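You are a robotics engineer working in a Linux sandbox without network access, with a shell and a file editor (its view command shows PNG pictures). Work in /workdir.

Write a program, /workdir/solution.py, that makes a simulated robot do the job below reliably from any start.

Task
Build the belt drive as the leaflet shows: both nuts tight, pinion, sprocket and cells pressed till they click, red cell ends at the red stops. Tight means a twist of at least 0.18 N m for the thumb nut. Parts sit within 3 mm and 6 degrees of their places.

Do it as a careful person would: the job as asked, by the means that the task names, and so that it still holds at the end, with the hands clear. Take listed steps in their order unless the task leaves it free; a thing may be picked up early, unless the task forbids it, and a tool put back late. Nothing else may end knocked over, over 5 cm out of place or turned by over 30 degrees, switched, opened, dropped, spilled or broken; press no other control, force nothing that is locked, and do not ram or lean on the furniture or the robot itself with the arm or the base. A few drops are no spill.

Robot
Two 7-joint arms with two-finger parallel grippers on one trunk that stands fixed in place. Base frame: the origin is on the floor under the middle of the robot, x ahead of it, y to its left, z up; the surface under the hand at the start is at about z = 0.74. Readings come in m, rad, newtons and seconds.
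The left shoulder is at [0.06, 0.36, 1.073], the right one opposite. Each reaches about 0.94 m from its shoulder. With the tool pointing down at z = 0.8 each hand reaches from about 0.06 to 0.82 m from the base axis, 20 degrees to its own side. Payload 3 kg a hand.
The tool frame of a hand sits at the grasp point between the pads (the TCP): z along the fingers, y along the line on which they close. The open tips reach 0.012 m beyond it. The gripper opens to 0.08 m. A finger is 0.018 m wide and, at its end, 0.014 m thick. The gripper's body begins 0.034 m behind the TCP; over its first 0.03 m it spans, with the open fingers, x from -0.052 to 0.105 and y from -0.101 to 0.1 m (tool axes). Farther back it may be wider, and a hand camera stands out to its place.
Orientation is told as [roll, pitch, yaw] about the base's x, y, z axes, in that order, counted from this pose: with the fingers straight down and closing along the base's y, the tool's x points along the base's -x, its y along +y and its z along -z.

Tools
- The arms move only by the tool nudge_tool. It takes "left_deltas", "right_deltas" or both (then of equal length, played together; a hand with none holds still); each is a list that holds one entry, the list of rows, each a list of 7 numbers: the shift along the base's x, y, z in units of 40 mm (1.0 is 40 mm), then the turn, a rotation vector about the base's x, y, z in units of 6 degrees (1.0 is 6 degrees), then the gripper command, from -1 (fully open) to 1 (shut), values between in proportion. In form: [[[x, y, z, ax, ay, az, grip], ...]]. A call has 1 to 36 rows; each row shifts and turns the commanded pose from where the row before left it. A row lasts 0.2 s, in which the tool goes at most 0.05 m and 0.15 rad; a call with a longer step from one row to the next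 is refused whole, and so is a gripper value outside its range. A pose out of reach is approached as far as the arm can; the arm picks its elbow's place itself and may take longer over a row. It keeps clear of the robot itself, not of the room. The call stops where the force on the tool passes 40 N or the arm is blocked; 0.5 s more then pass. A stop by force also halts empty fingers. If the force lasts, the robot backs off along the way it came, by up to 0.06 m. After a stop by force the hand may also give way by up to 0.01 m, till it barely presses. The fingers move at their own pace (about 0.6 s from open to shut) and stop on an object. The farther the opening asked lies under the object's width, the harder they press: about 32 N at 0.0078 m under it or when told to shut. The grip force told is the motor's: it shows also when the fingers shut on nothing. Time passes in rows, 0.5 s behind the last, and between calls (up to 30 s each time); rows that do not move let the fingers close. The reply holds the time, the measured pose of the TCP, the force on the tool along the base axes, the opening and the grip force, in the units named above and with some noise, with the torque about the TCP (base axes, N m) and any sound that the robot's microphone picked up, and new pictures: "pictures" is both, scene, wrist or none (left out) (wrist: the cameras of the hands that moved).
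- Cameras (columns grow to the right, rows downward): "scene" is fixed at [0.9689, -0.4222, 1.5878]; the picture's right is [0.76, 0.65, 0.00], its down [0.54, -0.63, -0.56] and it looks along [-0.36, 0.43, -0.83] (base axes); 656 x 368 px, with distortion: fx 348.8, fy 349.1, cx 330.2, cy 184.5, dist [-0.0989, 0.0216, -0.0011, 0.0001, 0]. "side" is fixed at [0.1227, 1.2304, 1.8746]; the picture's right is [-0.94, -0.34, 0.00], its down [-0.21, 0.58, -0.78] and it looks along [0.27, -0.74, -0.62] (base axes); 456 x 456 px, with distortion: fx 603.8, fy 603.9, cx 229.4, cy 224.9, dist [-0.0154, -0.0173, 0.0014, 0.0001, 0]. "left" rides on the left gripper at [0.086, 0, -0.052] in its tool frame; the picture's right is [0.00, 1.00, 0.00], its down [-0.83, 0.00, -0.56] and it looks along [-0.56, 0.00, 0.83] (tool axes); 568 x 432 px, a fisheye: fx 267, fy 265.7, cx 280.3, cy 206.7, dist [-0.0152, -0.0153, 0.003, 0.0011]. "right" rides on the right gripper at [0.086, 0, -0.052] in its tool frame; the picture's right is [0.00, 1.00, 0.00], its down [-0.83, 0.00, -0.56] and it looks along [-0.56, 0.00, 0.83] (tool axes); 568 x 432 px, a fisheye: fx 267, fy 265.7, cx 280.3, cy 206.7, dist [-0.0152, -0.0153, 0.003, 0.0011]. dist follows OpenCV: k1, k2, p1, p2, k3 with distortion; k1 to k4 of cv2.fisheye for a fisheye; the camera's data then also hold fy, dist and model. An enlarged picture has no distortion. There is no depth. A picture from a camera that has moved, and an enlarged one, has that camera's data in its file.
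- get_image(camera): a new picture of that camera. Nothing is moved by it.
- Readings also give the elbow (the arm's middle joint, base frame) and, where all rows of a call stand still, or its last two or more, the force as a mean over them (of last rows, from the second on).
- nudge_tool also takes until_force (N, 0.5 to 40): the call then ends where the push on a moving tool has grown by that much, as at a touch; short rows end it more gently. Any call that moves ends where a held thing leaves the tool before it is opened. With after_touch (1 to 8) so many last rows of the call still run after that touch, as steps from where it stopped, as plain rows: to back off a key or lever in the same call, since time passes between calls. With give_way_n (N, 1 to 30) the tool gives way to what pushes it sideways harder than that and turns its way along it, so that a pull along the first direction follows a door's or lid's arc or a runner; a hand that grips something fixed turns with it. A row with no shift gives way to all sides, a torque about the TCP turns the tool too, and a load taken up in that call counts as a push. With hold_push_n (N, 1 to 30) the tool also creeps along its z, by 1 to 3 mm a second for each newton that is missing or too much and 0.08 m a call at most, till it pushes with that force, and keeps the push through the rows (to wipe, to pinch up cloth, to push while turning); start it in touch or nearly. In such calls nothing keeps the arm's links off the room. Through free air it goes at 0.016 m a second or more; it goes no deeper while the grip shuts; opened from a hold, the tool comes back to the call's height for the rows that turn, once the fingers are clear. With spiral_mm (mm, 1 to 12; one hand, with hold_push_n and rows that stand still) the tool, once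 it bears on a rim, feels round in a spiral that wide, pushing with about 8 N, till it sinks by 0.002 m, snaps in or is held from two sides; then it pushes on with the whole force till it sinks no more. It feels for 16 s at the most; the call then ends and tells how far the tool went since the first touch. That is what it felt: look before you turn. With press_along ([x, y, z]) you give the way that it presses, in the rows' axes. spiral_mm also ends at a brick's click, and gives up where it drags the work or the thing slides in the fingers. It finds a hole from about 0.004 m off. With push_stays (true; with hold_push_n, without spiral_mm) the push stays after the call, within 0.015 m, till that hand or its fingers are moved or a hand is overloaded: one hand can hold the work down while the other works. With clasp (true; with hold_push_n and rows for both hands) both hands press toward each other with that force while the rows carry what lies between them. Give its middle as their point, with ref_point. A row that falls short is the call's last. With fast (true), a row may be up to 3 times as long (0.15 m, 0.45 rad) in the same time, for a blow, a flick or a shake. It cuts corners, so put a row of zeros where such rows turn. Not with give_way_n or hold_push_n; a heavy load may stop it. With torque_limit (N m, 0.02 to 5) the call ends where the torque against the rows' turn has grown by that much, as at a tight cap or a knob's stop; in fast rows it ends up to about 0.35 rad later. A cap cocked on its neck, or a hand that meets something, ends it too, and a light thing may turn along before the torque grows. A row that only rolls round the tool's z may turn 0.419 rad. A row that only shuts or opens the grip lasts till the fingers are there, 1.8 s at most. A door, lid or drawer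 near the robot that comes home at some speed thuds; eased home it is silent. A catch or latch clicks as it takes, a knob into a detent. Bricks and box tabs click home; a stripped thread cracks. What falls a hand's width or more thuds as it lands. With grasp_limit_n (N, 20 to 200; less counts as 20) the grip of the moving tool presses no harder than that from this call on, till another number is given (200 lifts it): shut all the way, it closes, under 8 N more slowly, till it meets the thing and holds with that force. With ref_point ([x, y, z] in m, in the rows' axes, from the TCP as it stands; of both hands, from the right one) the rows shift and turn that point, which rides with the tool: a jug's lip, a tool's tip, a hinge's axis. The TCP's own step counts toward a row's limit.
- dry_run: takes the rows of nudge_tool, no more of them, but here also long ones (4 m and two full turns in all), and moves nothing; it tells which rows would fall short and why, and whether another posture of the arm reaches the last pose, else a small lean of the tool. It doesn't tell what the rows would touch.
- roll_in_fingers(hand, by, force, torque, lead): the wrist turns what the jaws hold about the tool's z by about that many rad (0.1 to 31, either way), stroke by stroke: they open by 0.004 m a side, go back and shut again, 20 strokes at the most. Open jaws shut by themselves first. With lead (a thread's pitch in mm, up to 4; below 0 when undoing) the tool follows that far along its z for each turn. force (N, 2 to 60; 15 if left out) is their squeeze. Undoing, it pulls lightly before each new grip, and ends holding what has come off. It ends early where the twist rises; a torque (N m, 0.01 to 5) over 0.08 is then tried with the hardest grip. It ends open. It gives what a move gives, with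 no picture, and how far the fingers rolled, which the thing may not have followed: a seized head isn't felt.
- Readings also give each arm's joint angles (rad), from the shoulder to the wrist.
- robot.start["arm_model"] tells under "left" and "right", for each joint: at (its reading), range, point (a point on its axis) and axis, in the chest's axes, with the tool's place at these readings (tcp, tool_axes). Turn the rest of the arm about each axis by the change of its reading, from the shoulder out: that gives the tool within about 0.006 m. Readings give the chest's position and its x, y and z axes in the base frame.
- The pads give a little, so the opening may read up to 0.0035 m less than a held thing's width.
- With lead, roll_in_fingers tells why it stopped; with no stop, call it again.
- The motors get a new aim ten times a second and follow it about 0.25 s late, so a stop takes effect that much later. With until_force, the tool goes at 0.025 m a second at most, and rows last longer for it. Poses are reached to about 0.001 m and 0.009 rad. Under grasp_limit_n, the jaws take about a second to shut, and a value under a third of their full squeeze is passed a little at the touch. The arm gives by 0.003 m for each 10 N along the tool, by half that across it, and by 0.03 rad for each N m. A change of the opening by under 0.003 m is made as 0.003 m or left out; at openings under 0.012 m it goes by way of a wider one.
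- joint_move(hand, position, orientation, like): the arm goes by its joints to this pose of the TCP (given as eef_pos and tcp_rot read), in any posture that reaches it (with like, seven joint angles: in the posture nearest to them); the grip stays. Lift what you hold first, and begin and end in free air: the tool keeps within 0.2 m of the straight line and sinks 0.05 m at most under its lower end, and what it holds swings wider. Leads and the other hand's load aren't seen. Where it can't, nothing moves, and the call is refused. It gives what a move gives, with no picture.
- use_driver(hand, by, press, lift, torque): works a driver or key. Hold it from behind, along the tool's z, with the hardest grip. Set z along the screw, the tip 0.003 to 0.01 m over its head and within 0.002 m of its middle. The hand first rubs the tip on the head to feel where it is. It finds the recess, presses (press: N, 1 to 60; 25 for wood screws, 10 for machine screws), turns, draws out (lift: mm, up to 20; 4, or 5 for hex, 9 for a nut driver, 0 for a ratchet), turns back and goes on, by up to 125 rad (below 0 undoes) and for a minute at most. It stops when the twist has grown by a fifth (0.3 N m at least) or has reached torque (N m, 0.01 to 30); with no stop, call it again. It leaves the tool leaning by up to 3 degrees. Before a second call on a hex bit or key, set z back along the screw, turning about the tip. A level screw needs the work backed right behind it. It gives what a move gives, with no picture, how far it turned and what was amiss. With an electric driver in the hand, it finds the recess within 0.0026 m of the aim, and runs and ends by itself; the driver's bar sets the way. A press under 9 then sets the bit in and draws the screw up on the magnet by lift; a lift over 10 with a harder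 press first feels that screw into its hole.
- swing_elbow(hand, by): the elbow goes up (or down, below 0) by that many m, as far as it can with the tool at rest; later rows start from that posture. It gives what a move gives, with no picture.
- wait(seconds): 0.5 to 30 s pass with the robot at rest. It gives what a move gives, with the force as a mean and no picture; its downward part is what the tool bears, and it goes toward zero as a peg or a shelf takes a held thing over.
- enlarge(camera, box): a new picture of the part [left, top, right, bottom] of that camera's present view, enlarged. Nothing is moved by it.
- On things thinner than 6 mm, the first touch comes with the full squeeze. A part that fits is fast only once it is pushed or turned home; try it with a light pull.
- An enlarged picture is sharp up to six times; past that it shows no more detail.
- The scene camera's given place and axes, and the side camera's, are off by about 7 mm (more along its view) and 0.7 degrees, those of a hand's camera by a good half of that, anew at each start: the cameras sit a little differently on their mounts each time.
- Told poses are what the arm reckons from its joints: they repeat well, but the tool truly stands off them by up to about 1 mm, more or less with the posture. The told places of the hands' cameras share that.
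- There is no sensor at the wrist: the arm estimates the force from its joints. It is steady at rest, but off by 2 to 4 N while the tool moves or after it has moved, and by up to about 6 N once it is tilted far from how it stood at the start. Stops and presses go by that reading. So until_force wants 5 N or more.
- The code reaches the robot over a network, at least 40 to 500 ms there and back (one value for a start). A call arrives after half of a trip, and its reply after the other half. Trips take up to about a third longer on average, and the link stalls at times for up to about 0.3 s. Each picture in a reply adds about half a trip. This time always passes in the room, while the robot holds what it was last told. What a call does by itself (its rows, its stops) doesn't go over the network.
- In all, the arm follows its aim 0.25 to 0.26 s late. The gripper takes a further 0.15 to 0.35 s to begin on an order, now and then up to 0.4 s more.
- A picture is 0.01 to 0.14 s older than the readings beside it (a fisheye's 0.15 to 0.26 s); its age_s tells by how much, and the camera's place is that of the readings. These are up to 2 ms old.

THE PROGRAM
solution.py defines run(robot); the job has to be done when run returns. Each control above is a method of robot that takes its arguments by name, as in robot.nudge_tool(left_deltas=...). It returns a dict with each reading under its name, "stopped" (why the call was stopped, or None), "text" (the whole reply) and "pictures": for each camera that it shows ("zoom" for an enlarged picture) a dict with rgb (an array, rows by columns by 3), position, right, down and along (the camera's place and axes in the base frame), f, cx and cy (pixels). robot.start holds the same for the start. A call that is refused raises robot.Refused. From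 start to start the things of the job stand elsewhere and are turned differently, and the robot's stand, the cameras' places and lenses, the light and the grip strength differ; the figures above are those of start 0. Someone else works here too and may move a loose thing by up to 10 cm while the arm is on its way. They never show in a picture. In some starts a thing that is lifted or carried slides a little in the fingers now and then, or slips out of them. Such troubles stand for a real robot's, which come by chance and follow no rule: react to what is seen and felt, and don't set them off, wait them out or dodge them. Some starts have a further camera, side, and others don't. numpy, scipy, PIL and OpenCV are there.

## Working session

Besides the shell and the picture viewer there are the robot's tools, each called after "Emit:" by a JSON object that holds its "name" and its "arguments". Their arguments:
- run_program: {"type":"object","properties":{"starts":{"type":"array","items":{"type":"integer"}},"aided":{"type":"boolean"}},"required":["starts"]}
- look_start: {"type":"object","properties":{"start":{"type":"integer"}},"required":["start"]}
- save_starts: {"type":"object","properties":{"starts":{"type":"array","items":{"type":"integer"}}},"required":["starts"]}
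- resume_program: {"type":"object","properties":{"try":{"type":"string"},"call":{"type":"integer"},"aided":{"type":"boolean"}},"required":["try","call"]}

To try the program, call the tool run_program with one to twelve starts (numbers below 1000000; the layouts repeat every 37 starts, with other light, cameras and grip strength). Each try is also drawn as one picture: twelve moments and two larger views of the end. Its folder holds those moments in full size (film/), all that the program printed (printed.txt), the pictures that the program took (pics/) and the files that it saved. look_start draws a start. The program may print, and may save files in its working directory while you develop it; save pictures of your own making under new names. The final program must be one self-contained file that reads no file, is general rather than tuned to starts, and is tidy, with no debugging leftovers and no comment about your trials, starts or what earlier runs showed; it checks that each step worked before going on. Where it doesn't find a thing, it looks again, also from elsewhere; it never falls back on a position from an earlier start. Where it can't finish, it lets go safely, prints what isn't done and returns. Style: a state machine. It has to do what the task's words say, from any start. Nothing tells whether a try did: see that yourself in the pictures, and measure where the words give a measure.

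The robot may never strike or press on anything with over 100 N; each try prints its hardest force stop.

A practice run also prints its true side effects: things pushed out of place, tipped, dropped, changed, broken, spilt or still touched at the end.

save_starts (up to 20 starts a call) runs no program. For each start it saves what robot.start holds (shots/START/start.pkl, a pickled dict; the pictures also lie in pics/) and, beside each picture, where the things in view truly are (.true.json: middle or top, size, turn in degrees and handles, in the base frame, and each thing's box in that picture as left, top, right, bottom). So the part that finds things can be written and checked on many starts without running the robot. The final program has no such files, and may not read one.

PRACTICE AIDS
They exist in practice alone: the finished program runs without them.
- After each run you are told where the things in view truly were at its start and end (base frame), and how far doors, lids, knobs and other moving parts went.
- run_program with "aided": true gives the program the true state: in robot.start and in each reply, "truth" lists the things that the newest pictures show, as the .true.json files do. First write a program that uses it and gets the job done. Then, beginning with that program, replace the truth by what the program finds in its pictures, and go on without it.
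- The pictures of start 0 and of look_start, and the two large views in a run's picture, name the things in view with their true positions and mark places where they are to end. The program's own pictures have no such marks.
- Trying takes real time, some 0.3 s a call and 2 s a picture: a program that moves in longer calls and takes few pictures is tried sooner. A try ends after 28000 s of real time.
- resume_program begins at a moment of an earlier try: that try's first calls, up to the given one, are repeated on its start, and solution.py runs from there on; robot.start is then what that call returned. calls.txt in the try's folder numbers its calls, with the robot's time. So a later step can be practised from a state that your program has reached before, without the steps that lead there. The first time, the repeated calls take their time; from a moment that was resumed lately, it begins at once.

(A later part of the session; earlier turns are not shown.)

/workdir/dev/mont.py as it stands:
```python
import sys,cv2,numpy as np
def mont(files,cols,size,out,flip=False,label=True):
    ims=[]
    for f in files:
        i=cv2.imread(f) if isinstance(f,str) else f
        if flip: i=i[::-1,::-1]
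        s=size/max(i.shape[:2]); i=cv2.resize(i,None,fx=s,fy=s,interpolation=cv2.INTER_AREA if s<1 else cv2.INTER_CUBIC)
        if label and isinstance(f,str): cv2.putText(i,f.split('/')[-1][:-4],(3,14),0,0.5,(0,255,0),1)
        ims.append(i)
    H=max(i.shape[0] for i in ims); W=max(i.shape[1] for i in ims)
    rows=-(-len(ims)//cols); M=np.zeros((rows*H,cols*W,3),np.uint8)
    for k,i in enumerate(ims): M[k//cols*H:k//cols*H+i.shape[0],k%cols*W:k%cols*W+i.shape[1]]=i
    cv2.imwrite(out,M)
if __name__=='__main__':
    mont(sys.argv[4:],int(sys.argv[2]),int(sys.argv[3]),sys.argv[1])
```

View /tmp/m1.png

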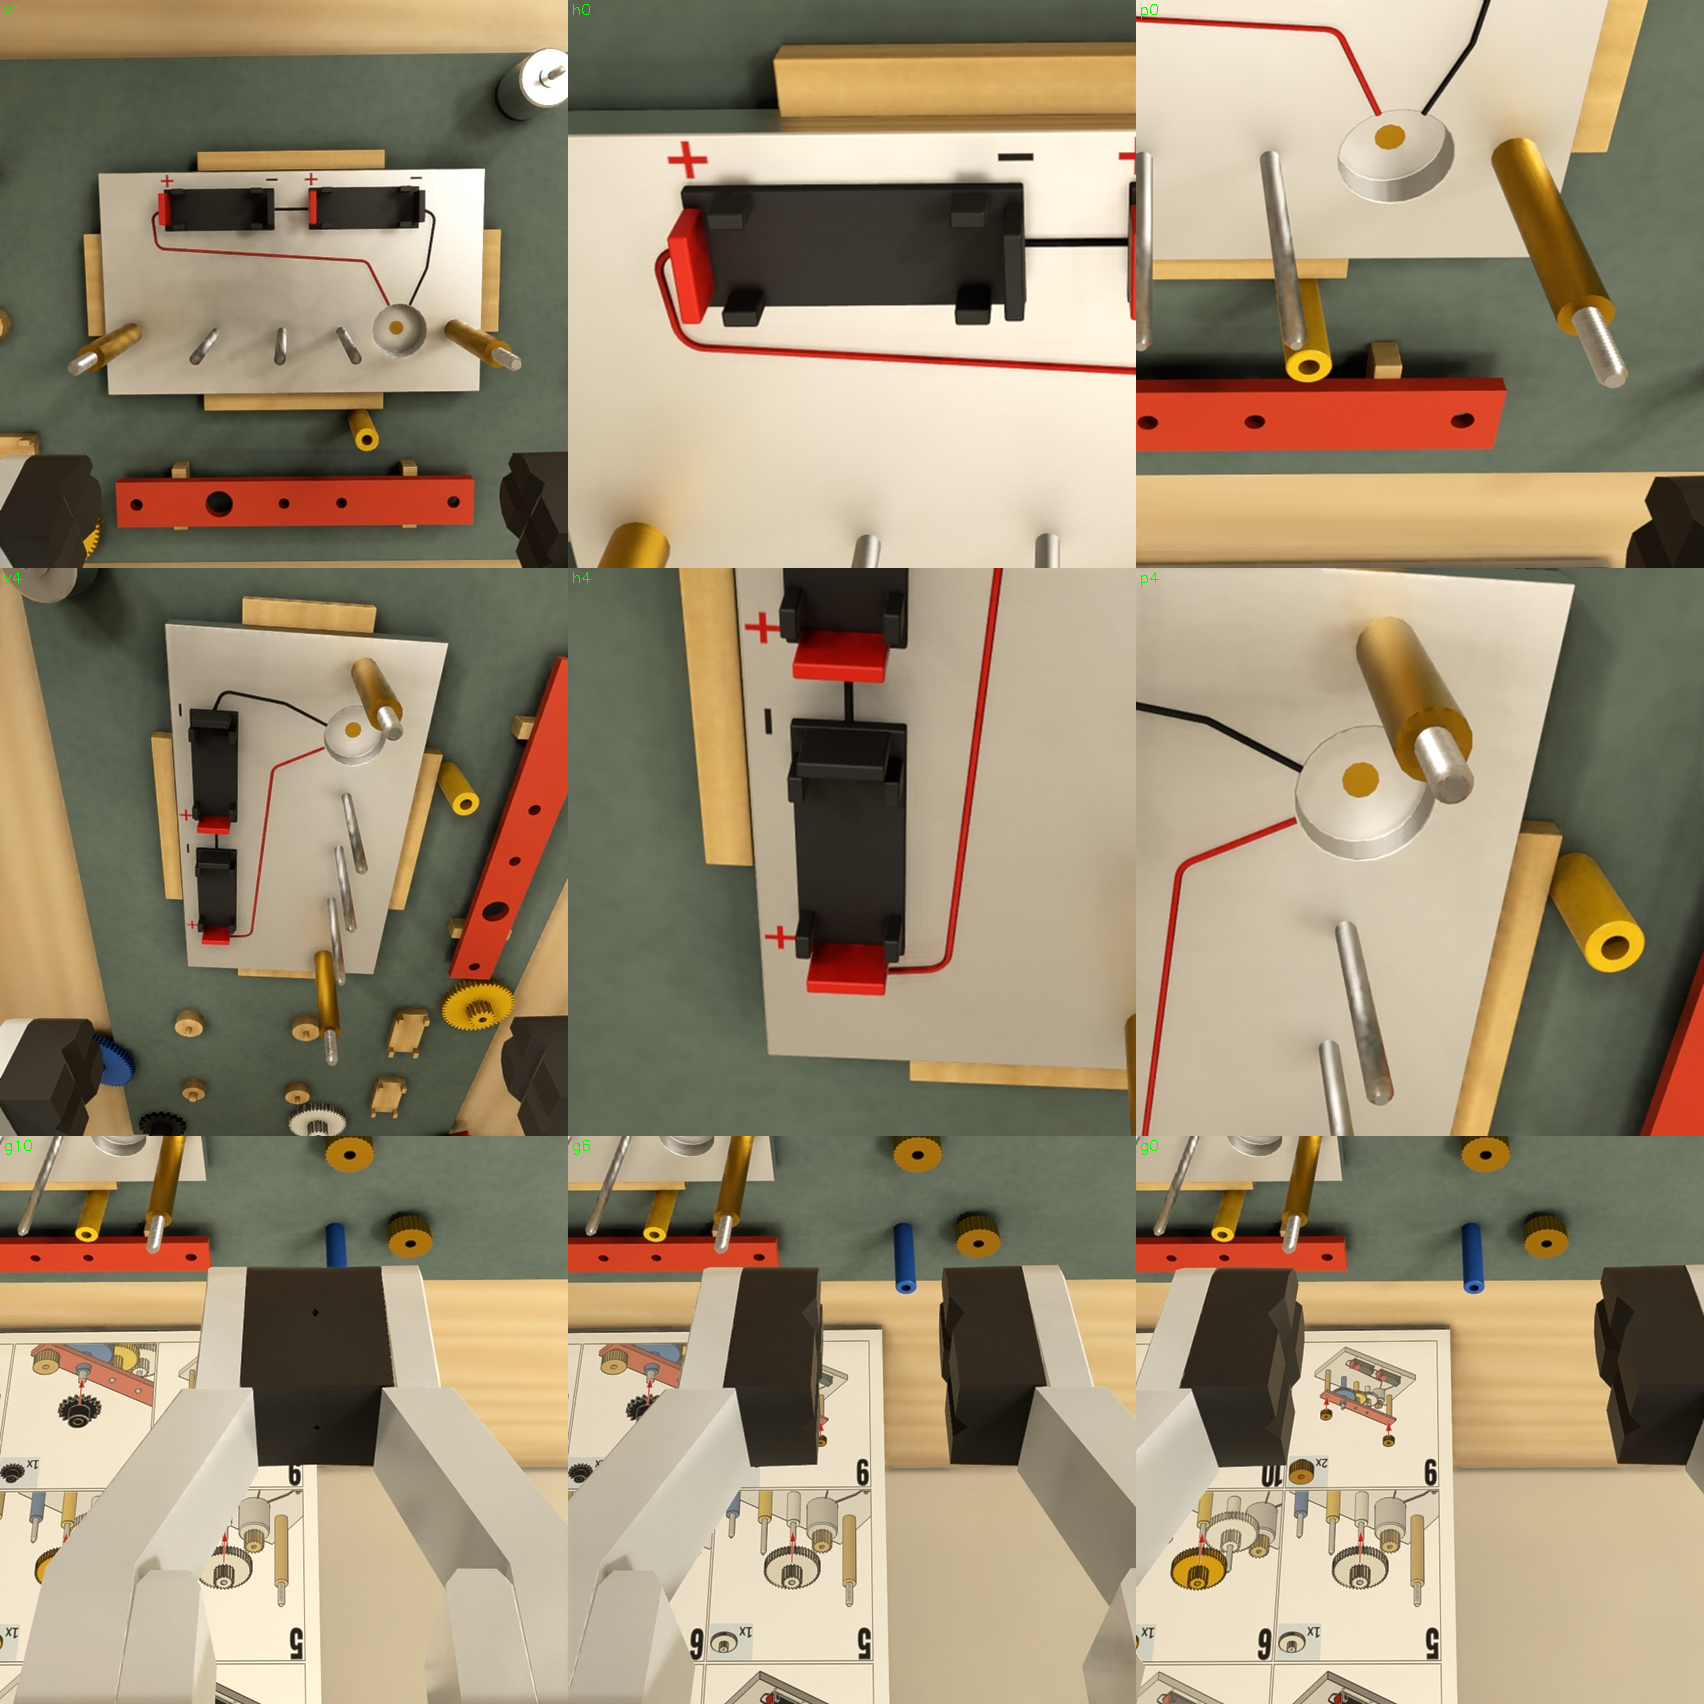

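```bash
mkdir -p /workdir/src && cd /workdir && cat > dev/meas.py <<'E'
"""dev-only: parametric edge fit to measure the parts"""
import numpy as np,cv2,pickle,glob
from scipy.spatial.transform import Rotation as Rot
def T6(v):
    T=np.eye(4); T[:3,:3]=Rot.from_rotvec(v[3:]).as_matrix(); T[:3,3]=v[:3]; return T
def app(T,X): return X@T[:3,:3].T+T[:3,3]
class V:
    def __init__(s,p,hand='left'):
        if isinstance(p,str): s.name=p; p=pickle.load(open(p,'rb'))
        s.p=p; s.hand=hand; s.rgb=p['rgb']; s.im=cv2.GaussianBlur(p['rgb'].astype(np.float32),(0,0),0.6)
        R=np.array([p['right'],p['down'],p['along']]).T; u,_,vt=np.linalg.svd(R)
        s.T=np.eye(4); s.T[:3,:3]=u@vt; s.T[:3,3]=p['position']; s.f=p['f']; s.c=np.array([p['cx'],p['cy']])
    def proj(s,Xc): return Xc[:,:2]/Xc[:,2:]*s.f+s.c
def circle(c,r,n=40):
    a=np.linspace(0,2*np.pi,n,endpoint=False)
    return np.array(c)+r*np.c_[np.cos(a),np.sin(a),0*a],np.c_[-np.sin(a),np.cos(a),0*a]
def line(a,b,n=12):
    a=np.array(a,float);b=np.array(b,float); t=(np.arange(n)+.5)/n
    return a+np.outer(t,b-a),np.tile((b-a)/np.linalg.norm(b-a),(n,1))
def sil(x,y,r,z0,z1,eye,n=12):
    d=eye[:2]-[x,y]; D=np.linalg.norm(d); a=np.arctan2(d[1],d[0]); b=np.arccos(min(r/D,1)); out=[]
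    for s in(-1,1):
        q=np.array([x,y])+r*np.array([np.cos(a+s*b),np.sin(a+s*b)]); out.append(line([*q,z0],[*q,z1],n))
    return out
def rect(x0,x1,y0,y1,z,n=12):
    c=[(x0,y0,z),(x1,y0,z),(x1,y1,z),(x0,y1,z)]
    return [line(c[i],c[(i+1)%4],n) for i in range(4)]
def hidden(X,eye,solids,eps=2e-4):
    d=eye-X; h=np.zeros(len(X),bool)
    for s in solids:
        with np.errstate(all='ignore'):
            if s[0]=='b':
                lo=np.array(s[1])+eps; hi=np.array(s[2])-eps
                t0=(lo-X)/d; t1=(hi-X)/d; a=np.minimum(t0,t1).max(1); b=np.maximum(t0,t1).min(1)
            else:
                _,x,y,r,z0,z1=s; r-=eps; o=X[:,:2]-[x,y]; A=(d[:,:2]**2).sum(1); B=(o*d[:,:2]).sum(1); C=(o**2).sum(1)-r*r
                q=np.sqrt(B*B-A*C); t0=(z0+eps-X[:,2])/d[:,2]; t1=(z1-eps-X[:,2])/d[:,2]
                a=np.maximum((-B-q)/A,np.minimum(t0,t1)); b=np.minimum((-B+q)/A,np.maximum(t0,t1))
        h|=(b>np.maximum(a,0))
    return h
def search(v,u,n,w):
    s=np.arange(-w-1,w+1.01,0.5); t=np.c_[-n[:,1],n[:,0]]; P=0
    for k in(-1.5,0,1.5):
        q=(u+k*t)[:,None]+s[None,:,None]*n[:,None]
        P=P+cv2.remap(v.im,q[...,0].astype(np.float32),q[...,1].astype(np.float32),cv2.INTER_LINEAR,borderMode=cv2.BORDER_REPLICATE)/3
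    G=np.linalg.norm(P[:,2:]-P[:,:-2],axis=2); s=s[1:-1]
    pk=(G[:,1:-1]>=G[:,:-2])&(G[:,1:-1]>G[:,2:])
    S=np.minimum(G[:,1:-1],40)*pk*np.exp(-.5*(s[1:-1]/(w*.6))**2); k=S.argmax(1)+1; i=np.arange(len(u))
    a,b,c=G[i,k-1],G[i,k],G[i,k+1]; d=s[k]+.25*(a-c)/np.minimum(a-2*b+c,-1e-6)
    return d,b*(S.max(1)>0)
def fit(views,model,P,free,ws=(8,6,4,3,3,2,2),verbose=True):
    """model(P,view)->(T obj->cam, list of (name,pts,tans), solids)"""
    def gen(P,v):
        T,E,S=model(P,v); return T,np.vstack([e[1] for e in E]),np.vstack([e[2] for e in E]),S,sum([[e[0]]*len(e[1]) for e in E],[])
    for w in ws:
        Js=[];rs=[];nm=[]
        for v in views:
            T,X,t,S,names=gen(P,v); eye=np.linalg.inv(T)[:3,3]
            u=v.proj(app(T,X)); tt=v.proj(app(T,X+1e-4*t))-u; tt/=np.linalg.norm(tt,axis=1)[:,None]; n=np.c_[-tt[:,1],tt[:,0]]
            ok=~hidden(X,eye,S)&(u>8).all(1)&(u<np.array(v.rgb.shape[1::-1])-8).all(1)
            d,g=search(v,u,n,w*max(1,(v.f/500)**.5)); ok&=g>8
            J=[]
            for k in free:
                Q=dict(P); Q[k]+=1e-5; T2,X2,*_=gen(Q,v); J.append(((v.proj(app(T2,X2))-u)*n).sum(1)/1e-5)
            Js.append(np.array(J).T[ok]); rs.append(d[ok]); nm+=list(np.array(names)[ok]); v.dbg=(u,n,d,ok)
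        J=np.vstack(Js); r=np.concatenate(rs); x=np.zeros(len(free))
        for it in range(6):
            e=r-J@x; W=1/(1+(e/(0.2*w))**2); H=J.T@(J*W[:,None])+np.eye(len(free))/0.003**2; x=np.linalg.solve(H,J.T@(W*r))
        for k,dx in zip(free,x): P[k]+=dx
        if verbose: print(w,len(r),np.median(abs(r)).round(3),np.median(abs(e)).round(3))
    if verbose:
        sd=np.sqrt(np.diag(np.linalg.inv(H)))
        print(' '.join(f'{k}={P[k]*1e3:.2f}({s*1e3:.2f})' for k,s in zip(free,sd) if not k.startswith('_')))
    return P
def draw(v,k=2):
    im=cv2.resize(v.rgb[:,:,::-1],None,fx=k,fy=k,interpolation=cv2.INTER_CUBIC); u,n,d,ok=v.dbg
    for a,o in zip(u,ok):
        if o: cv2.circle(im,tuple(np.int32((a+.5)*k*16-8)),20,(255,0,255),-1,cv2.LINE_AA,4)
    return im
E
cat > dev/plate_meas.py <<'E'
from meas import *
from mont import mont
views=[V(f'/workdir/runs/007_start0/{a}{k}.pkl') for k in range(8) for a in 'vhp']
P=dict(cx=0,cy=-.0,cz=0,ca=0,cb=0,cc=0,px=.658,py=.043,pz=.762,pa=0,pb=0,pc=0,L=.102,W=.06,rowx=.026,s1=.027,s2=-.007,s3=-.042,well=.058,wr=.0145,wd=.008,dr=.0035,po=.087,pr=.006,ph=.056,sr=.003,sh=.073,shr=.0025,shh=.065,
 hx=-.040,h1=-.04,h2=.038,hl=.029,hw=.011,hb=.002,st=.003,sw=.008,sth=.016,bx=.122,by=0,bz=.002,bl=.099,bw=.013,br=.003,bR=.007,br2=.0028,df=0,ox=0,oy=0)
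P['cx']=-.0038
for k in range(8):
    for a in 'xyzabc': P[f'_{k}{a}']=0
def model(P,v):
    g=type('o',(),P); k=v.name[-5]
    C=v.T@T6([g.cx,g.cy,g.cz,g.ca,g.cb,g.cc])@T6([P[f'_{k}{a}'] for a in 'xyzabc'])
    T=np.linalg.inv(C)@T6([g.px,g.py,g.pz,g.pa,g.pb,g.pc]); eye=np.linalg.inv(T)[:3,3]
    T=T.copy(); T[:2]*=1+g.df
    E=[('out',*e) for e in rect(-g.W,g.W,-g.L,g.L,0,30)]; S=[]
    if STAGE>0:
      for y in(g.s1,g.s2,g.s3): E+=[('sh',*e) for e in sil(g.rowx,y,g.shr,.002,.06,eye)]; S+=[('c',g.rowx,y,g.shr,0,g.shh)]
      for y in(g.po,-g.po):
        E+=[('po',*e) for e in sil(g.rowx,y,g.pr,.002,.054,eye)]+[('st',*e) for e in sil(g.rowx,y,g.sr,.058,.07,eye,5)]+[('pt',*circle((g.rowx,y,g.ph),g.pr,20)),('pb',*circle((g.rowx,y,0),g.pr,20))]
        S+=[('c',g.rowx,y,g.pr,0,g.ph),('c',g.rowx,y,g.sr,0,g.sh)]
      E+=[('well',*circle((g.rowx,g.well,0),g.wr)),('disc',*circle((g.rowx,g.well,-g.wd),g.dr,20))]
      for y in(g.h1,g.h2):
        S+=[('b',(g.hx-g.hw,y-g.hl,0),(g.hx+g.hw,y+g.hl,g.hb))]
        for s in(-1,1):
            z=g.hb if s*(eye[0]-g.hx)<0 else 0
            E+=[('hb',*line((g.hx+s*g.hw,y-.014,z),(g.hx+s*g.hw,y+.014,z)))]
            a,b=sorted((y+s*g.hl,y+s*(g.hl-g.st)))
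            S+=[('b',(g.hx-g.sw,a,0),(g.hx+g.sw,b,g.sth))]
            E+=[('stop',*e) for e in rect(g.hx-g.sw,g.hx+g.sw,a,b,g.sth,4)]
      E+=[('br',*e) for e in rect(g.bx-g.bw,g.bx+g.bw,g.by-g.bl,g.by+g.bl,g.bz,10)]
      for y,r in((g.po,g.br),(-g.po,g.br),(g.s1,g.br2),(g.s2,g.br2),(g.s3,g.bR)): E+=[('bh',*circle((g.bx,g.by+y,g.bz),r,12))]
    return T,E,S
STAGE=0
base='cx cy cz ca cb cc px py pz pc'.split()
fit(views[::3],model,P,base,(20,14,8,5,3))
STAGE=1
geo='rowx s1 s2 s3 well wr wd dr po pr ph sr shr hx h1 h2 hl hw hb st sw sth bx by bz bl bw br bR br2'.split()
fit(views[::3],model,P,geo,(6,5,4,3))
fit(views,model,P,base+geo+['L'],(5,4,3,2,2))
fit(views,model,P,base+geo+['L','df','pa','pb'],(2,2))
pickle.dump(P,open('/tmp/P.pkl','wb'))
mont([draw(views[i]) for i in(3,1,2,14)],2,900,'/tmp/m1.png')
E
cd dev; time python3 plate_meas.py
```

```text
20 953 1.246 0.317
14 947 0.308 0.242
8 941 0.23 0.197
5 933 0.187 0.182
3 927 0.169 0.17
cx=-3.06(0.33) cy=-0.40(0.26) cz=2.87(0.13) ca=3.80(0.81) cb=-1.38(1.16) cc=3.83(1.36) px=657.94(0.04) py=43.50(0.04) pz=759.76(0.13) pc=6.56(1.56)
6 4501 0.737 0.252
5 4486 0.248 0.234
4 4457 0.232 0.227
3 4423 0.226 0.221
rowx=25.94(0.02) s1=25.92(0.05) s2=-6.12(0.05) s3=-42.18(0.05) well=57.99(0.04) wr=14.63(0.04) wd=8.73(0.12) dr=3.80(0.05) po=88.06(0.02) pr=5.85(0.02) ph=56.37(0.08) sr=3.02(0.04) shr=2.42(0.02) hx=-40.04(0.03) h1=-41.14(0.08) h2=38.03(0.05) hl=28.93(0.06) hw=10.89(0.04) hb=2.79(0.14) st=3.09(0.09) sw=7.96(0.05) sth=14.95(0.08) bx=122.04(0.07) by=-0.04(0.04) bz=3.35(0.08) bl=99.18(0.08) bw=13.11(0.06) br=3.24(0.06) bR=7.49(0.08) br2=2.83(0.05)
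5 7090 0.323 0.294
4 7069 0.298 0.296
3 7030 0.292 0.288
2 6970 0.285 0.282
2 6969 0.281 0.28
cx=-2.01(0.10) cy=-0.91(0.08) cz=2.83(0.08) ca=1.89(0.29) cb=-5.37(0.38) cc=7.19(0.60) px=657.97(0.02) py=43.46(0.02) pz=759.94(0.04) pc=2.35(0.69) rowx=25.97(0.02) s1=26.12(0.03) s2=-5.92(0.03) s3=-42.05(0.04) well=58.05(0.03) wr=14.68(0.02) wd=8.71(0.06) dr=3.89(0.02) po=88.17(0.03) pr=5.90(0.01) ph=56.16(0.06) sr=3.04(0.03) shr=2.47(0.01) hx=-40.04(0.02) h1=-41.11(0.05) h2=38.12(0.04) hl=28.97(0.04) hw=10.94(0.02) hb=2.76(0.07) st=3.12(0.06) sw=7.97(0.03) sth=14.93(0.06) bx=122.05(0.07) by=-0.09(0.04) bz=3.38(0.07) bl=99.24(0.06) bw=13.10(0.05) br=3.32(0.05) bR=7.51(0.07) br2=2.92(0.04) L=101.98(0.03)
2 6970 0.281 0.257
2 6969 0.261 0.26
cx=-1.88(0.10) cy=-0.99(0.08) cz=2.69(0.24) ca=1.58(0.29) cb=-5.76(0.38) cc=6.35(0.63) px=657.94(0.02) py=43.51(0.02) pz=759.96(0.04) pc=2.45(0.69) rowx=26.03(0.03) s1=26.07(0.03) s2=-5.98(0.03) s3=-42.13(0.04) well=58.09(0.03) wr=14.69(0.02) wd=8.73(0.06) dr=3.89(0.02) po=88.21(0.03) pr=5.91(0.01) ph=56.20(0.06) sr=3.04(0.02) shr=2.47(0.01) hx=-40.03(0.02) h1=-41.16(0.05) h2=38.07(0.04) hl=28.97(0.04) hw=10.94(0.02) hb=2.76(0.07) st=3.10(0.05) sw=7.98(0.03) sth=15.02(0.06) bx=122.15(0.07) by=0.02(0.04) bz=3.21(0.07) bl=99.31(0.06) bw=13.09(0.05) br=3.34(0.05) bR=7.51(0.07) br2=2.92(0.04) L=102.05(0.04) df=-0.16(0.88) pa=-2.05(0.26) pb=-1.55(0.36)
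real	0m16.192s
user	0m16.960s
sys	0m0.376s
```

View /tmp/m1.png

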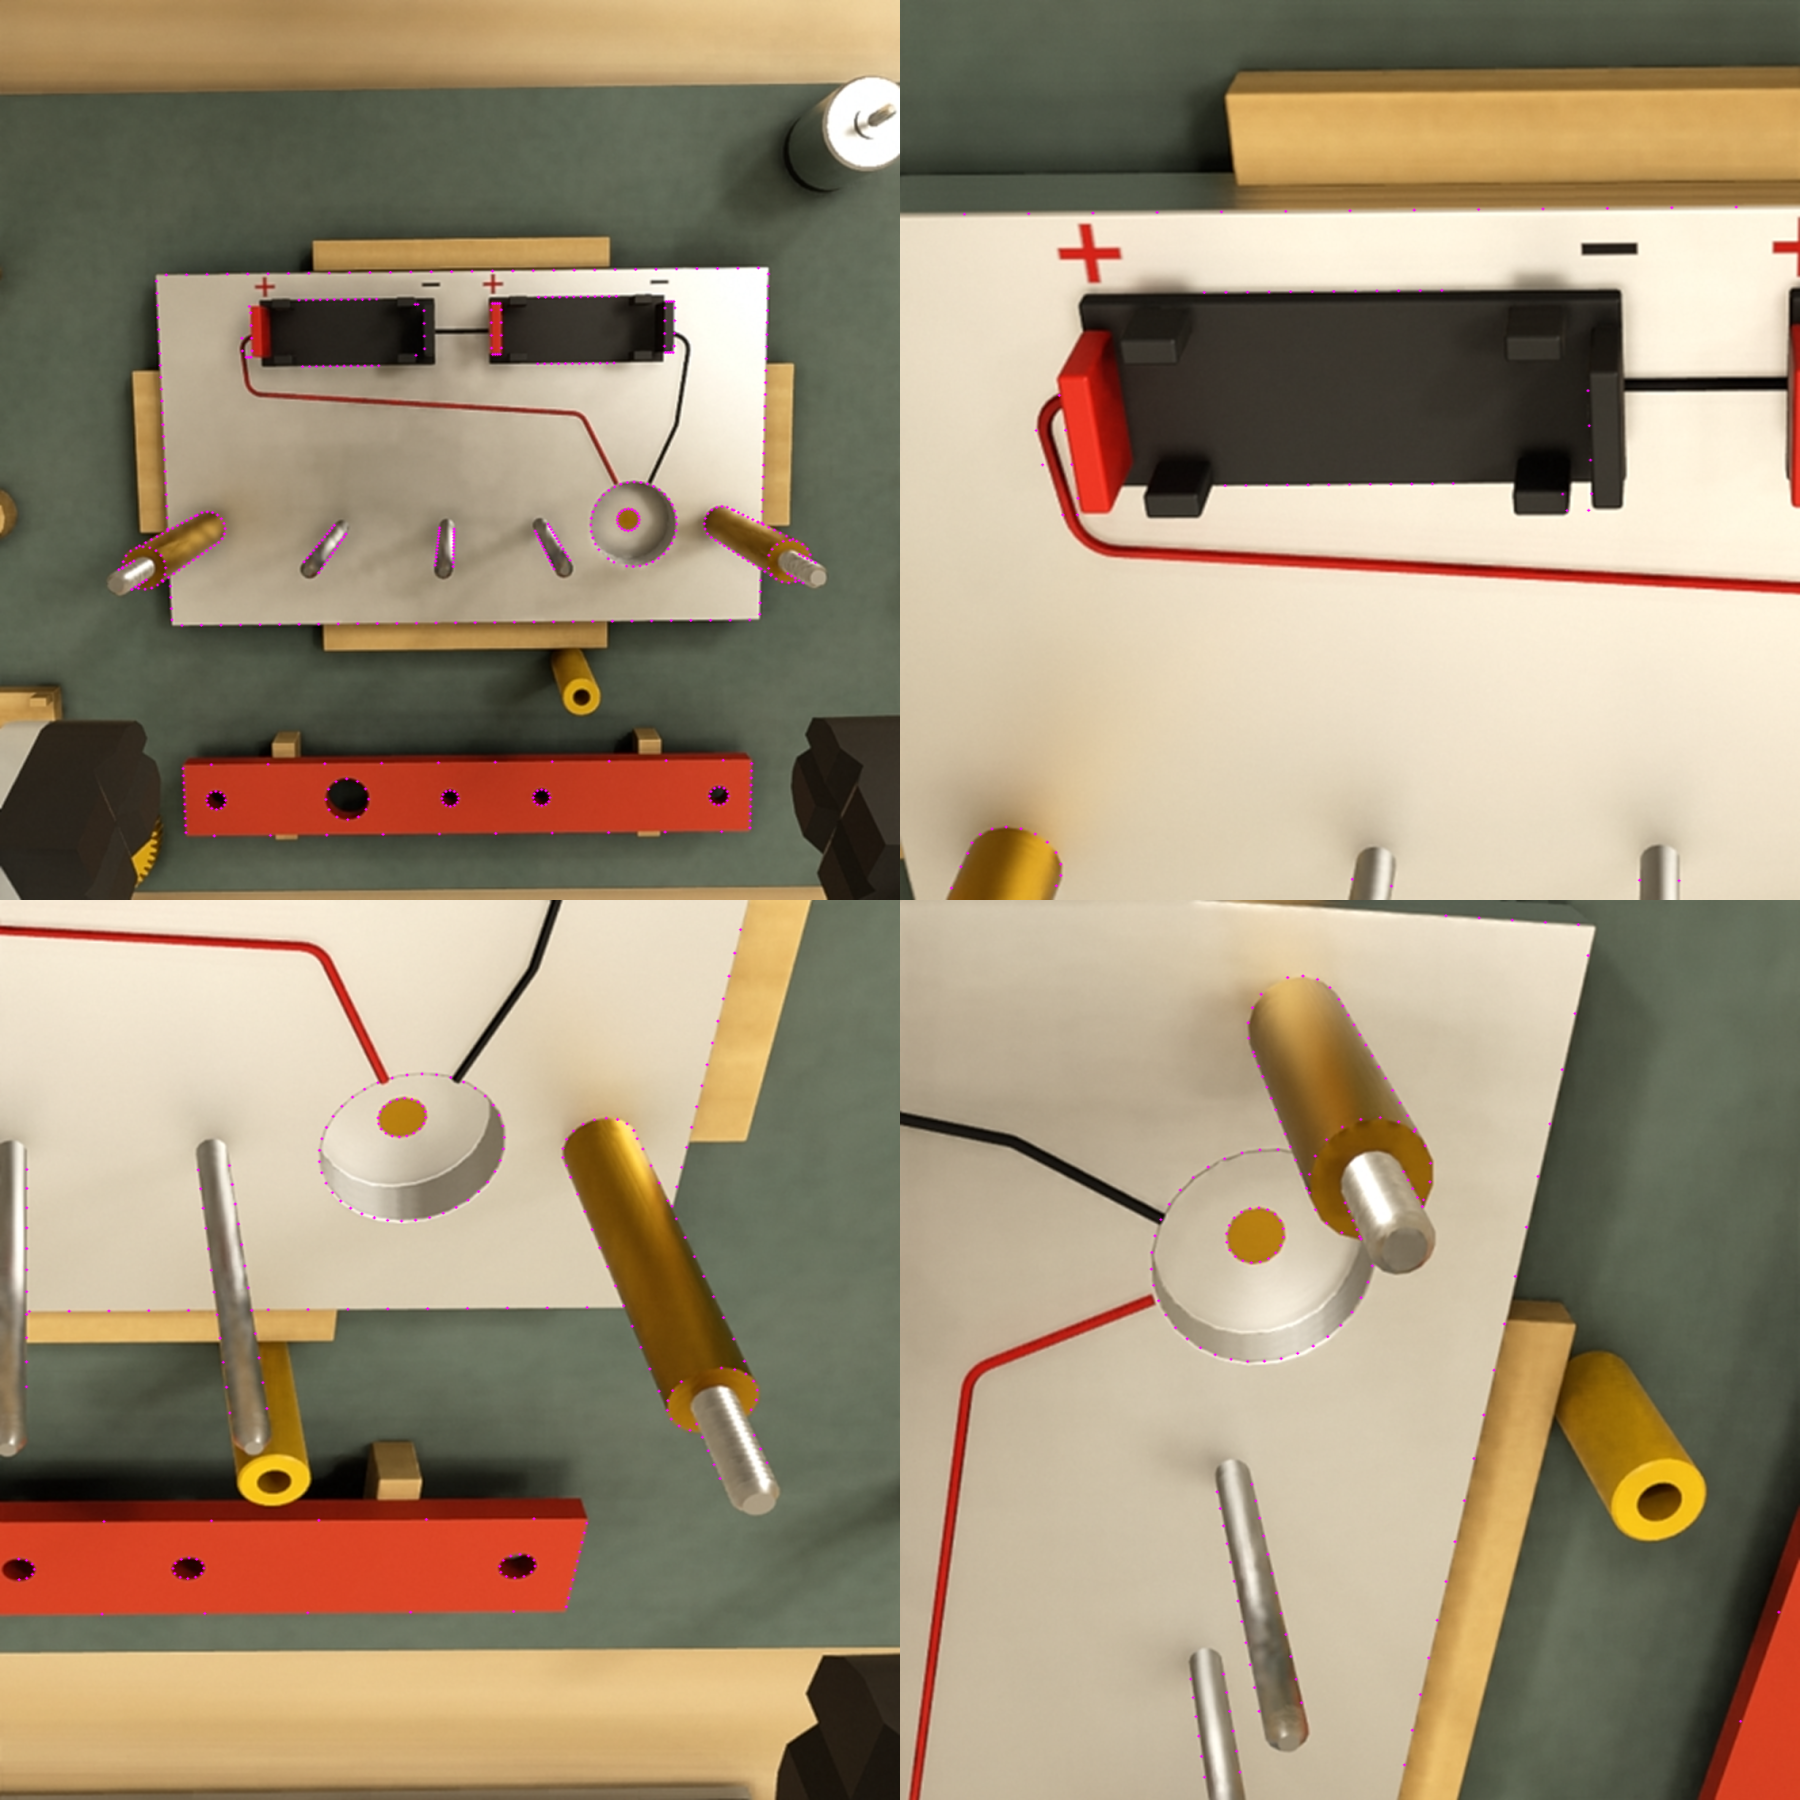

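```bash
cd /workdir && cat > dev/xl.py <<'E'
import numpy as np, cv2, pickle, time
from scipy.spatial.transform import Rotation as Rot
RD=np.diag([-1.,1,-1])
def E(r=0,p=0,y=0): return Rot.from_euler('xyz',[r,p,y]).as_matrix()@RD
def save(name,p):
    cv2.imwrite(name+'.png',p['rgb'][:,:,::-1]); pickle.dump(p,open(name+'.pkl','wb'))
CAMP=np.array([0.086,0,-0.052]); a=np.arctan2(.5633,.8263)
CAMR=np.array([[0,1,0],[-np.cos(a),0,-np.sin(a)],[-np.sin(a),0,np.cos(a)]]).T
class X:
    def __init__(s,robot):
        s.r=robot; s.st=robot.start; s.g={h:(1-s.st[h+'_width']/.04 if s.st[h+'_grasp_force']<5 else 1) for h in('left','right')}; s.cmd={h:s.pose(h) for h in s.g}
    def pose(s,h): return np.array(s.st[h+'_eef_pos']),E(*s.st[h+'_tcp_rot'])
    def show(s,h,tag=''):
        st=s.st; p,R=s.pose(h); c,C=s.cmd[h]
        print(tag,h,'t',st['time_s'],st[h+'_eef_pos'],'err',((p-c)*1e3).round(1),Rot.from_matrix(R@C.T).as_rotvec().round(3),'F',st[h+'_force'],'M',st[h+'_moment'],'w',st[h+'_width'],st[h+'_grasp_force'],'stop',st['stopped'],s.extra())
    def extra(s):
        return [l for l in s.st['text'].split('\n') if not l.startswith(('left_','right_','chest','time_s','left joints','right joints'))]
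    def rows(s,h,rows,**k):
        s.st=s.r.nudge_tool(**{h+'_deltas':[rows]},**k); return s.st
    def go(s,h,pos,R=None,v=0.04,still=0,tag='',**k):
        p0,R0=s.cmd[h]; R=R0 if R is None else R
        d=np.array(pos)-p0; rv=Rot.from_matrix(R@R0.T).as_rotvec()
        n=int(max(1,np.ceil(np.linalg.norm(d)/v),np.ceil(np.linalg.norm(rv)/0.13)))
        s.rows(h,[list(d/n/0.04)+list(rv/n/np.radians(6))+[s.g[h]]]*n+[[0]*6+[s.g[h]]]*still,**k)
        s.cmd[h]=(np.array(pos,float),R); s.show(h,tag)
        if s.st['stopped'] or k: s.cmd[h]=s.pose(h)
    def by(s,h,d,**k): s.go(h,s.cmd[h][0]+d,**k)
    def grip(s,h,w,**k):
        s.g[h]=1-w/.04; s.rows(h,[[0]*6+[s.g[h]]],**k); s.show(h,'grip')
    def aim(s,h,C,dist,R): s.go(h,np.array(C)-R@CAMR[:,2]*dist-R@CAMP,R,still=1)
    def zoom(s,h,Xw,rad,name):
        p,R=s.pose(h); c=(R@CAMR).T@(np.array(Xw)-p-R@CAMP); r=np.hypot(c[0],c[1])+1e-9; th=np.arctan2(r,c[2]); td=th*(1-.0152*th**2-.0153*th**4)
        u=np.array([280.3,206.7])+267*td*c[:2]/r; half=267*rad/np.linalg.norm(c)
        q=s.r.enlarge(camera=h,box=[float(x) for x in(u[0]-half,u[1]-half,u[0]+half,u[1]+half)]); z=q['pictures']['zoom']; z['tool']=(p,R); z['width']=s.st[h+'_width']; save(name,z)
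    def truth(s,*names):
        q=s.r.get_image(camera='scene')
        for t in q.get('truth',[]):
            if any(n in t['name'] for n in names): print('   TRUE',t['name'],t['centre'],t['yaw'],t['tilt'],t['foot_top_z'])
E
cat > solution.py <<'E'
import sys; sys.path.insert(0,'/workdir/dev')
from xl import *
def run(robot):
    x=X(robot)
    x.go('left',[0.5,0.14,1.0],E(),still=3)
    x.go('right',[0.5,-0.3,1.06],E(0,-0.95,1.5708),still=3)
    x.zoom('right',[0.5,0.14,1.07],.14,'handA')
    x.go('left',[0.5,0.14,1.0],E(0,0,-1.5708),still=3)
    x.zoom('right',[0.5,0.14,1.07],.14,'handB')
    x.grip('left',0.012)
    x.go('left',[0.5,0.14,1.05],E(0,-1.3,-1.5708),still=3)
    x.zoom('right',[0.5,0.14,1.05],.14,'handC')
    x.go('left',[0.5,0.3,1.0],E(),still=3)
    x.grip('left',0.08)
    for k,(p,y) in enumerate([(0.5,0),(-0.3,0.2),(0,1.5),(-0.1,-0.8)]):
        x.aim('right',[0.658,0.043,0.775],.26,E(0,p,y)) if k<3 else None
        if k<3: x.zoom('right',[0.658,0.043,0.775],.12,'rv%d'%k)
    for n,C,rad in[('bg',[0.518,-0.183,0.763],.04),('spr',[0.564,-0.275,0.756],.03),('wg',[0.701,-0.258,0.757],.035),('crad',[0.72,-0.17,0.757],.08)]:
      for k,(p,y) in enumerate([(0.5,0),(-0.45,0.0)]):
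        x.aim('right',C,.2,E(0,p,y)); x.zoom('right',C,rad,n+str(k))
    x.go('right',[0.45,-0.4,1.05],E())
    for n,C,rad in[('mo',[0.558,0.167,0.771],.035),('pin',[0.595,0.268,0.76],.022),('nut',[0.696,0.224,0.756],.025),('peg',[0.7,0.22,0.756],.1)]:
      for k,(p,y) in enumerate([(0.5,0),(-0.45,0.0)]):
        x.aim('left',C,.2,E(0,p,y)); x.zoom('left',C,rad,n+str(k))
    x.aim('left',[0.618,0.005,0.77],.2,E(0,-.5,0));x.zoom('left',[0.618,0.005,0.77],.04,'hold0');x.zoom('left',[0.684,0.035,0.81],.05,'tips0')
    x.aim('left',[0.618,0.081,0.77],.2,E(0,-.4,-1.57));x.zoom('left',[0.618,0.081,0.77],.04,'hold1')
E
```

```text
(no output)
```

Emit:
{"name": "run_program", "arguments": {"starts": [0], "aided": true}}

```text
start 0: the program ran to its end; ended at 97 s after 54 calls; force stops 0; side effects: none; picture: runs/008_start0/film.png
truly, at the start (base frame, m): can motor middle [0.558, 0.167, 0.771], turned 162.0 degrees; white bush middle [0.649, 0.286, 0.762], turned 85.0 degrees; white gear middle [0.701, -0.258, 0.757], turned -87.0 degrees; yellow bush middle [0.736, 0.08, 0.766], turned -179.0 degrees; yellow gear middle [0.799, -0.095, 0.757], turned -116.0 degrees; blue bush middle [0.773, 0.218, 0.77], turned -54.0 degrees; blue gear middle [0.518, -0.183, 0.763], turned -2.0 degrees; gear bridge middle [0.78, 0.043, 0.761], turned -90.0 degrees; motor pinion middle [0.595, 0.268, 0.762], turned -90.0 degrees; thumb nut middle [0.696, 0.224, 0.756], turned -13.0 degrees; thumb nut middle [0.769, 0.262, 0.756], turned 117.0 degrees; chain sprocket middle [0.564, -0.275, 0.756], turned -89.0 degrees; cell middle [0.877, -0.18, 0.747], turned 83.0 degrees; cell middle [0.82, -0.283, 0.756], turned 29.0 degrees; drive plate middle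 [0.658, 0.043, 0.792], turned -90.0 degrees; belt drive work board middle [0.68, 0.043, 0.751], turned -90.0 degrees
truly, at the end (base frame, m): can motor middle [0.558, 0.167, 0.771], turned 162.0 degrees; white bush middle [0.649, 0.286, 0.762], turned 85.0 degrees; white gear middle [0.701, -0.258, 0.757], turned -87.0 degrees; yellow bush middle [0.736, 0.08, 0.766], turned -179.0 degrees; yellow gear middle [0.799, -0.095, 0.757], turned -116.0 degrees; blue bush middle [0.773, 0.218, 0.77], turned -54.0 degrees; blue gear middle [0.518, -0.183, 0.763], turned -2.0 degrees; gear bridge middle [0.78, 0.043, 0.761], turned -90.0 degrees; motor pinion middle [0.595, 0.268, 0.762], turned -90.0 degrees; thumb nut middle [0.696, 0.224, 0.756], turned -13.0 degrees; thumb nut middle [0.769, 0.262, 0.756], turned 117.0 degrees; chain sprocket middle [0.564, -0.275, 0.756], turned -89.0 degrees; cell middle [0.877, -0.18, 0.747], turned 83.0 degrees; cell middle [0.82, -0.283, 0.756], turned 29.0 degrees; drive plate middle [0.658, 0.043, 0.792], turned -90.0 degrees; belt drive work board middle [0.68, 0.043, 0.751], turned -90.0 degrees
20.8   7.2] [ 0.066 -0.068  0.079] F [-2.4, 0.3, 0.6] M [-0.07, -0.18, 0.17] w 0.08 0.0 stop None []
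 right t 47.8 [0.4786, -0.2956, 0.854] err [-12.1 -20.6   7.6] [-0.024 -0.063  0.101] F [-0.5, 2.9, -0.8] M [-0.29, 0.11, -0.13] w 0.08 0.1 stop None []
 right t 51.0 [0.7191, -0.279, 0.8763] err [-12.8 -21.    7.1] [ 0.068 -0.065  0.071] F [-1.4, -0.2, 0.1] M [0.01, -0.08, 0.2] w 0.08 0.0 stop None []
 right t 54.1 [0.6146, -0.2787, 0.8551] err [-13.1 -20.7   7.7] [-0.025 -0.067  0.101] F [0.0, 0.9, -0.6] M [-0.15, 0.21, -0.03] w 0.08 0.1 stop None []
 right t 57.3 [0.7386, -0.1903, 0.8761] err [-12.3 -20.3   6.9] [ 0.064 -0.07   0.077] F [-1.1, 0.8, 2.0] M [-0.17, -0.26, 0.15] w 0.08 0.1 stop None []
 right t 60.5 [0.6347, -0.1909, 0.8547] err [-12.  -20.9   7.3] [-0.021 -0.066  0.097] F [-0.3, 4.2, -0.2] M [-0.41, 0.15, -0.18] w 0.08 0.1 stop None []
 right t 63.8 [0.4376, -0.4206, 1.0568] err [-12.4 -20.6   6.8] [ 0.026 -0.065  0.099] F [-1.1, 2.3, 0.6] M [-0.26, -0.02, 0.13] w 0.08 0.0 stop None []
 left t 65.8 [0.5888, 0.167, 0.8833] err [-0.1  0.   0.1] [-0.     0.001  0.002] F [-1.2, 0.0, 0.4] M [0.0, -0.04, 0.06] w 0.0797 0.0 stop None []
 left t 69.0 [0.4842, 0.1672, 0.8615] err [-0.5  0.2  0.1] [-0.002 -0.002  0.002] F [-1.7, -1.3, 1.4] M [0.23, 0.02, -0.05] w 0.0797 0.1 stop None []
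 left t 72.2 [0.6257, 0.268, 0.8723] err [-0.2  0.   0.1] [-0.002  0.002 -0.001] F [-0.1, 0.2, 0.5] M [-0.05, -0.11, 0.1] w 0.0797 0.1 stop None []
 left t 75.7 [0.5217, 0.2688, 0.8514] err [-0.   0.8  1. ] [-0.005 -0.    -0.   ] F [-1.4, 0.4, 0.0] M [-0.04, 0.04, 0.06] w 0.0797 0.0 stop None []
 left t 79.6 [0.7265, 0.2241, 0.8685] err [-0.4  0.1  0.3] [ 0.003  0.003 -0.001] F [-1.0, 0.0, 0.8] M [0.02, -0.14, 0.01] w 0.0797 0.1 stop None []
 left t 82.7 [0.6226, 0.2244, 0.847] err [-0.1  0.4  0.6] [-0.002  0.001 -0.003] F [-1.3, -0.2, 1.1] M [-0.03, 0.03, 0.02] w 0.0797 0.0 stop None []
 left t 85.8 [0.7304, 0.2202, 0.868] err [-0.5  0.2 -0.2] [ 0.     0.002 -0.002] F [0.1, -1.0, 0.8] M [0.02, -0.04, 0.08] w 0.0797 0.0 stop None []
 left t 88.9 [0.6265, 0.2199, 0.8468] err [-0.2 -0.1  0.4] [-0.002  0.    -0.003] F [-1.8, -0.8, 1.6] M [0.19, 0.09, 0.11] w 0.0797 0.1 stop None []
 left t 91.7 [0.5406, 0.0055, 0.8571] err [0.3 0.5 0.5] [ 0.002  0.004 -0.002] F [-1.5, 0.4, 2.0] M [0.0, -0.02, -0.08] w 0.0797 0.1 stop None []
 left t 96.4 [0.6184, 0.1502, 0.8646] err [0.5 0.5 0.7] [-0.     0.002 -0.002] F [-0.5, -1.3, 2.1] M [0.2, -0.01, -0.02] w 0.0797 0.1 stop None []
```

```bash
cd /workdir/runs/008_start0; python3 /workdir/dev/mont.py /tmp/m1.png 3 568 handA.png handB.png handC.png hold0.png hold1.png tips0.png; python3 /workdir/dev/mont.py /tmp/m2.png 4 450 bg1.png spr1.png wg1.png crad1.png mo1.png pin1.png nut1.png peg0.png
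```

```text
(no output)
```

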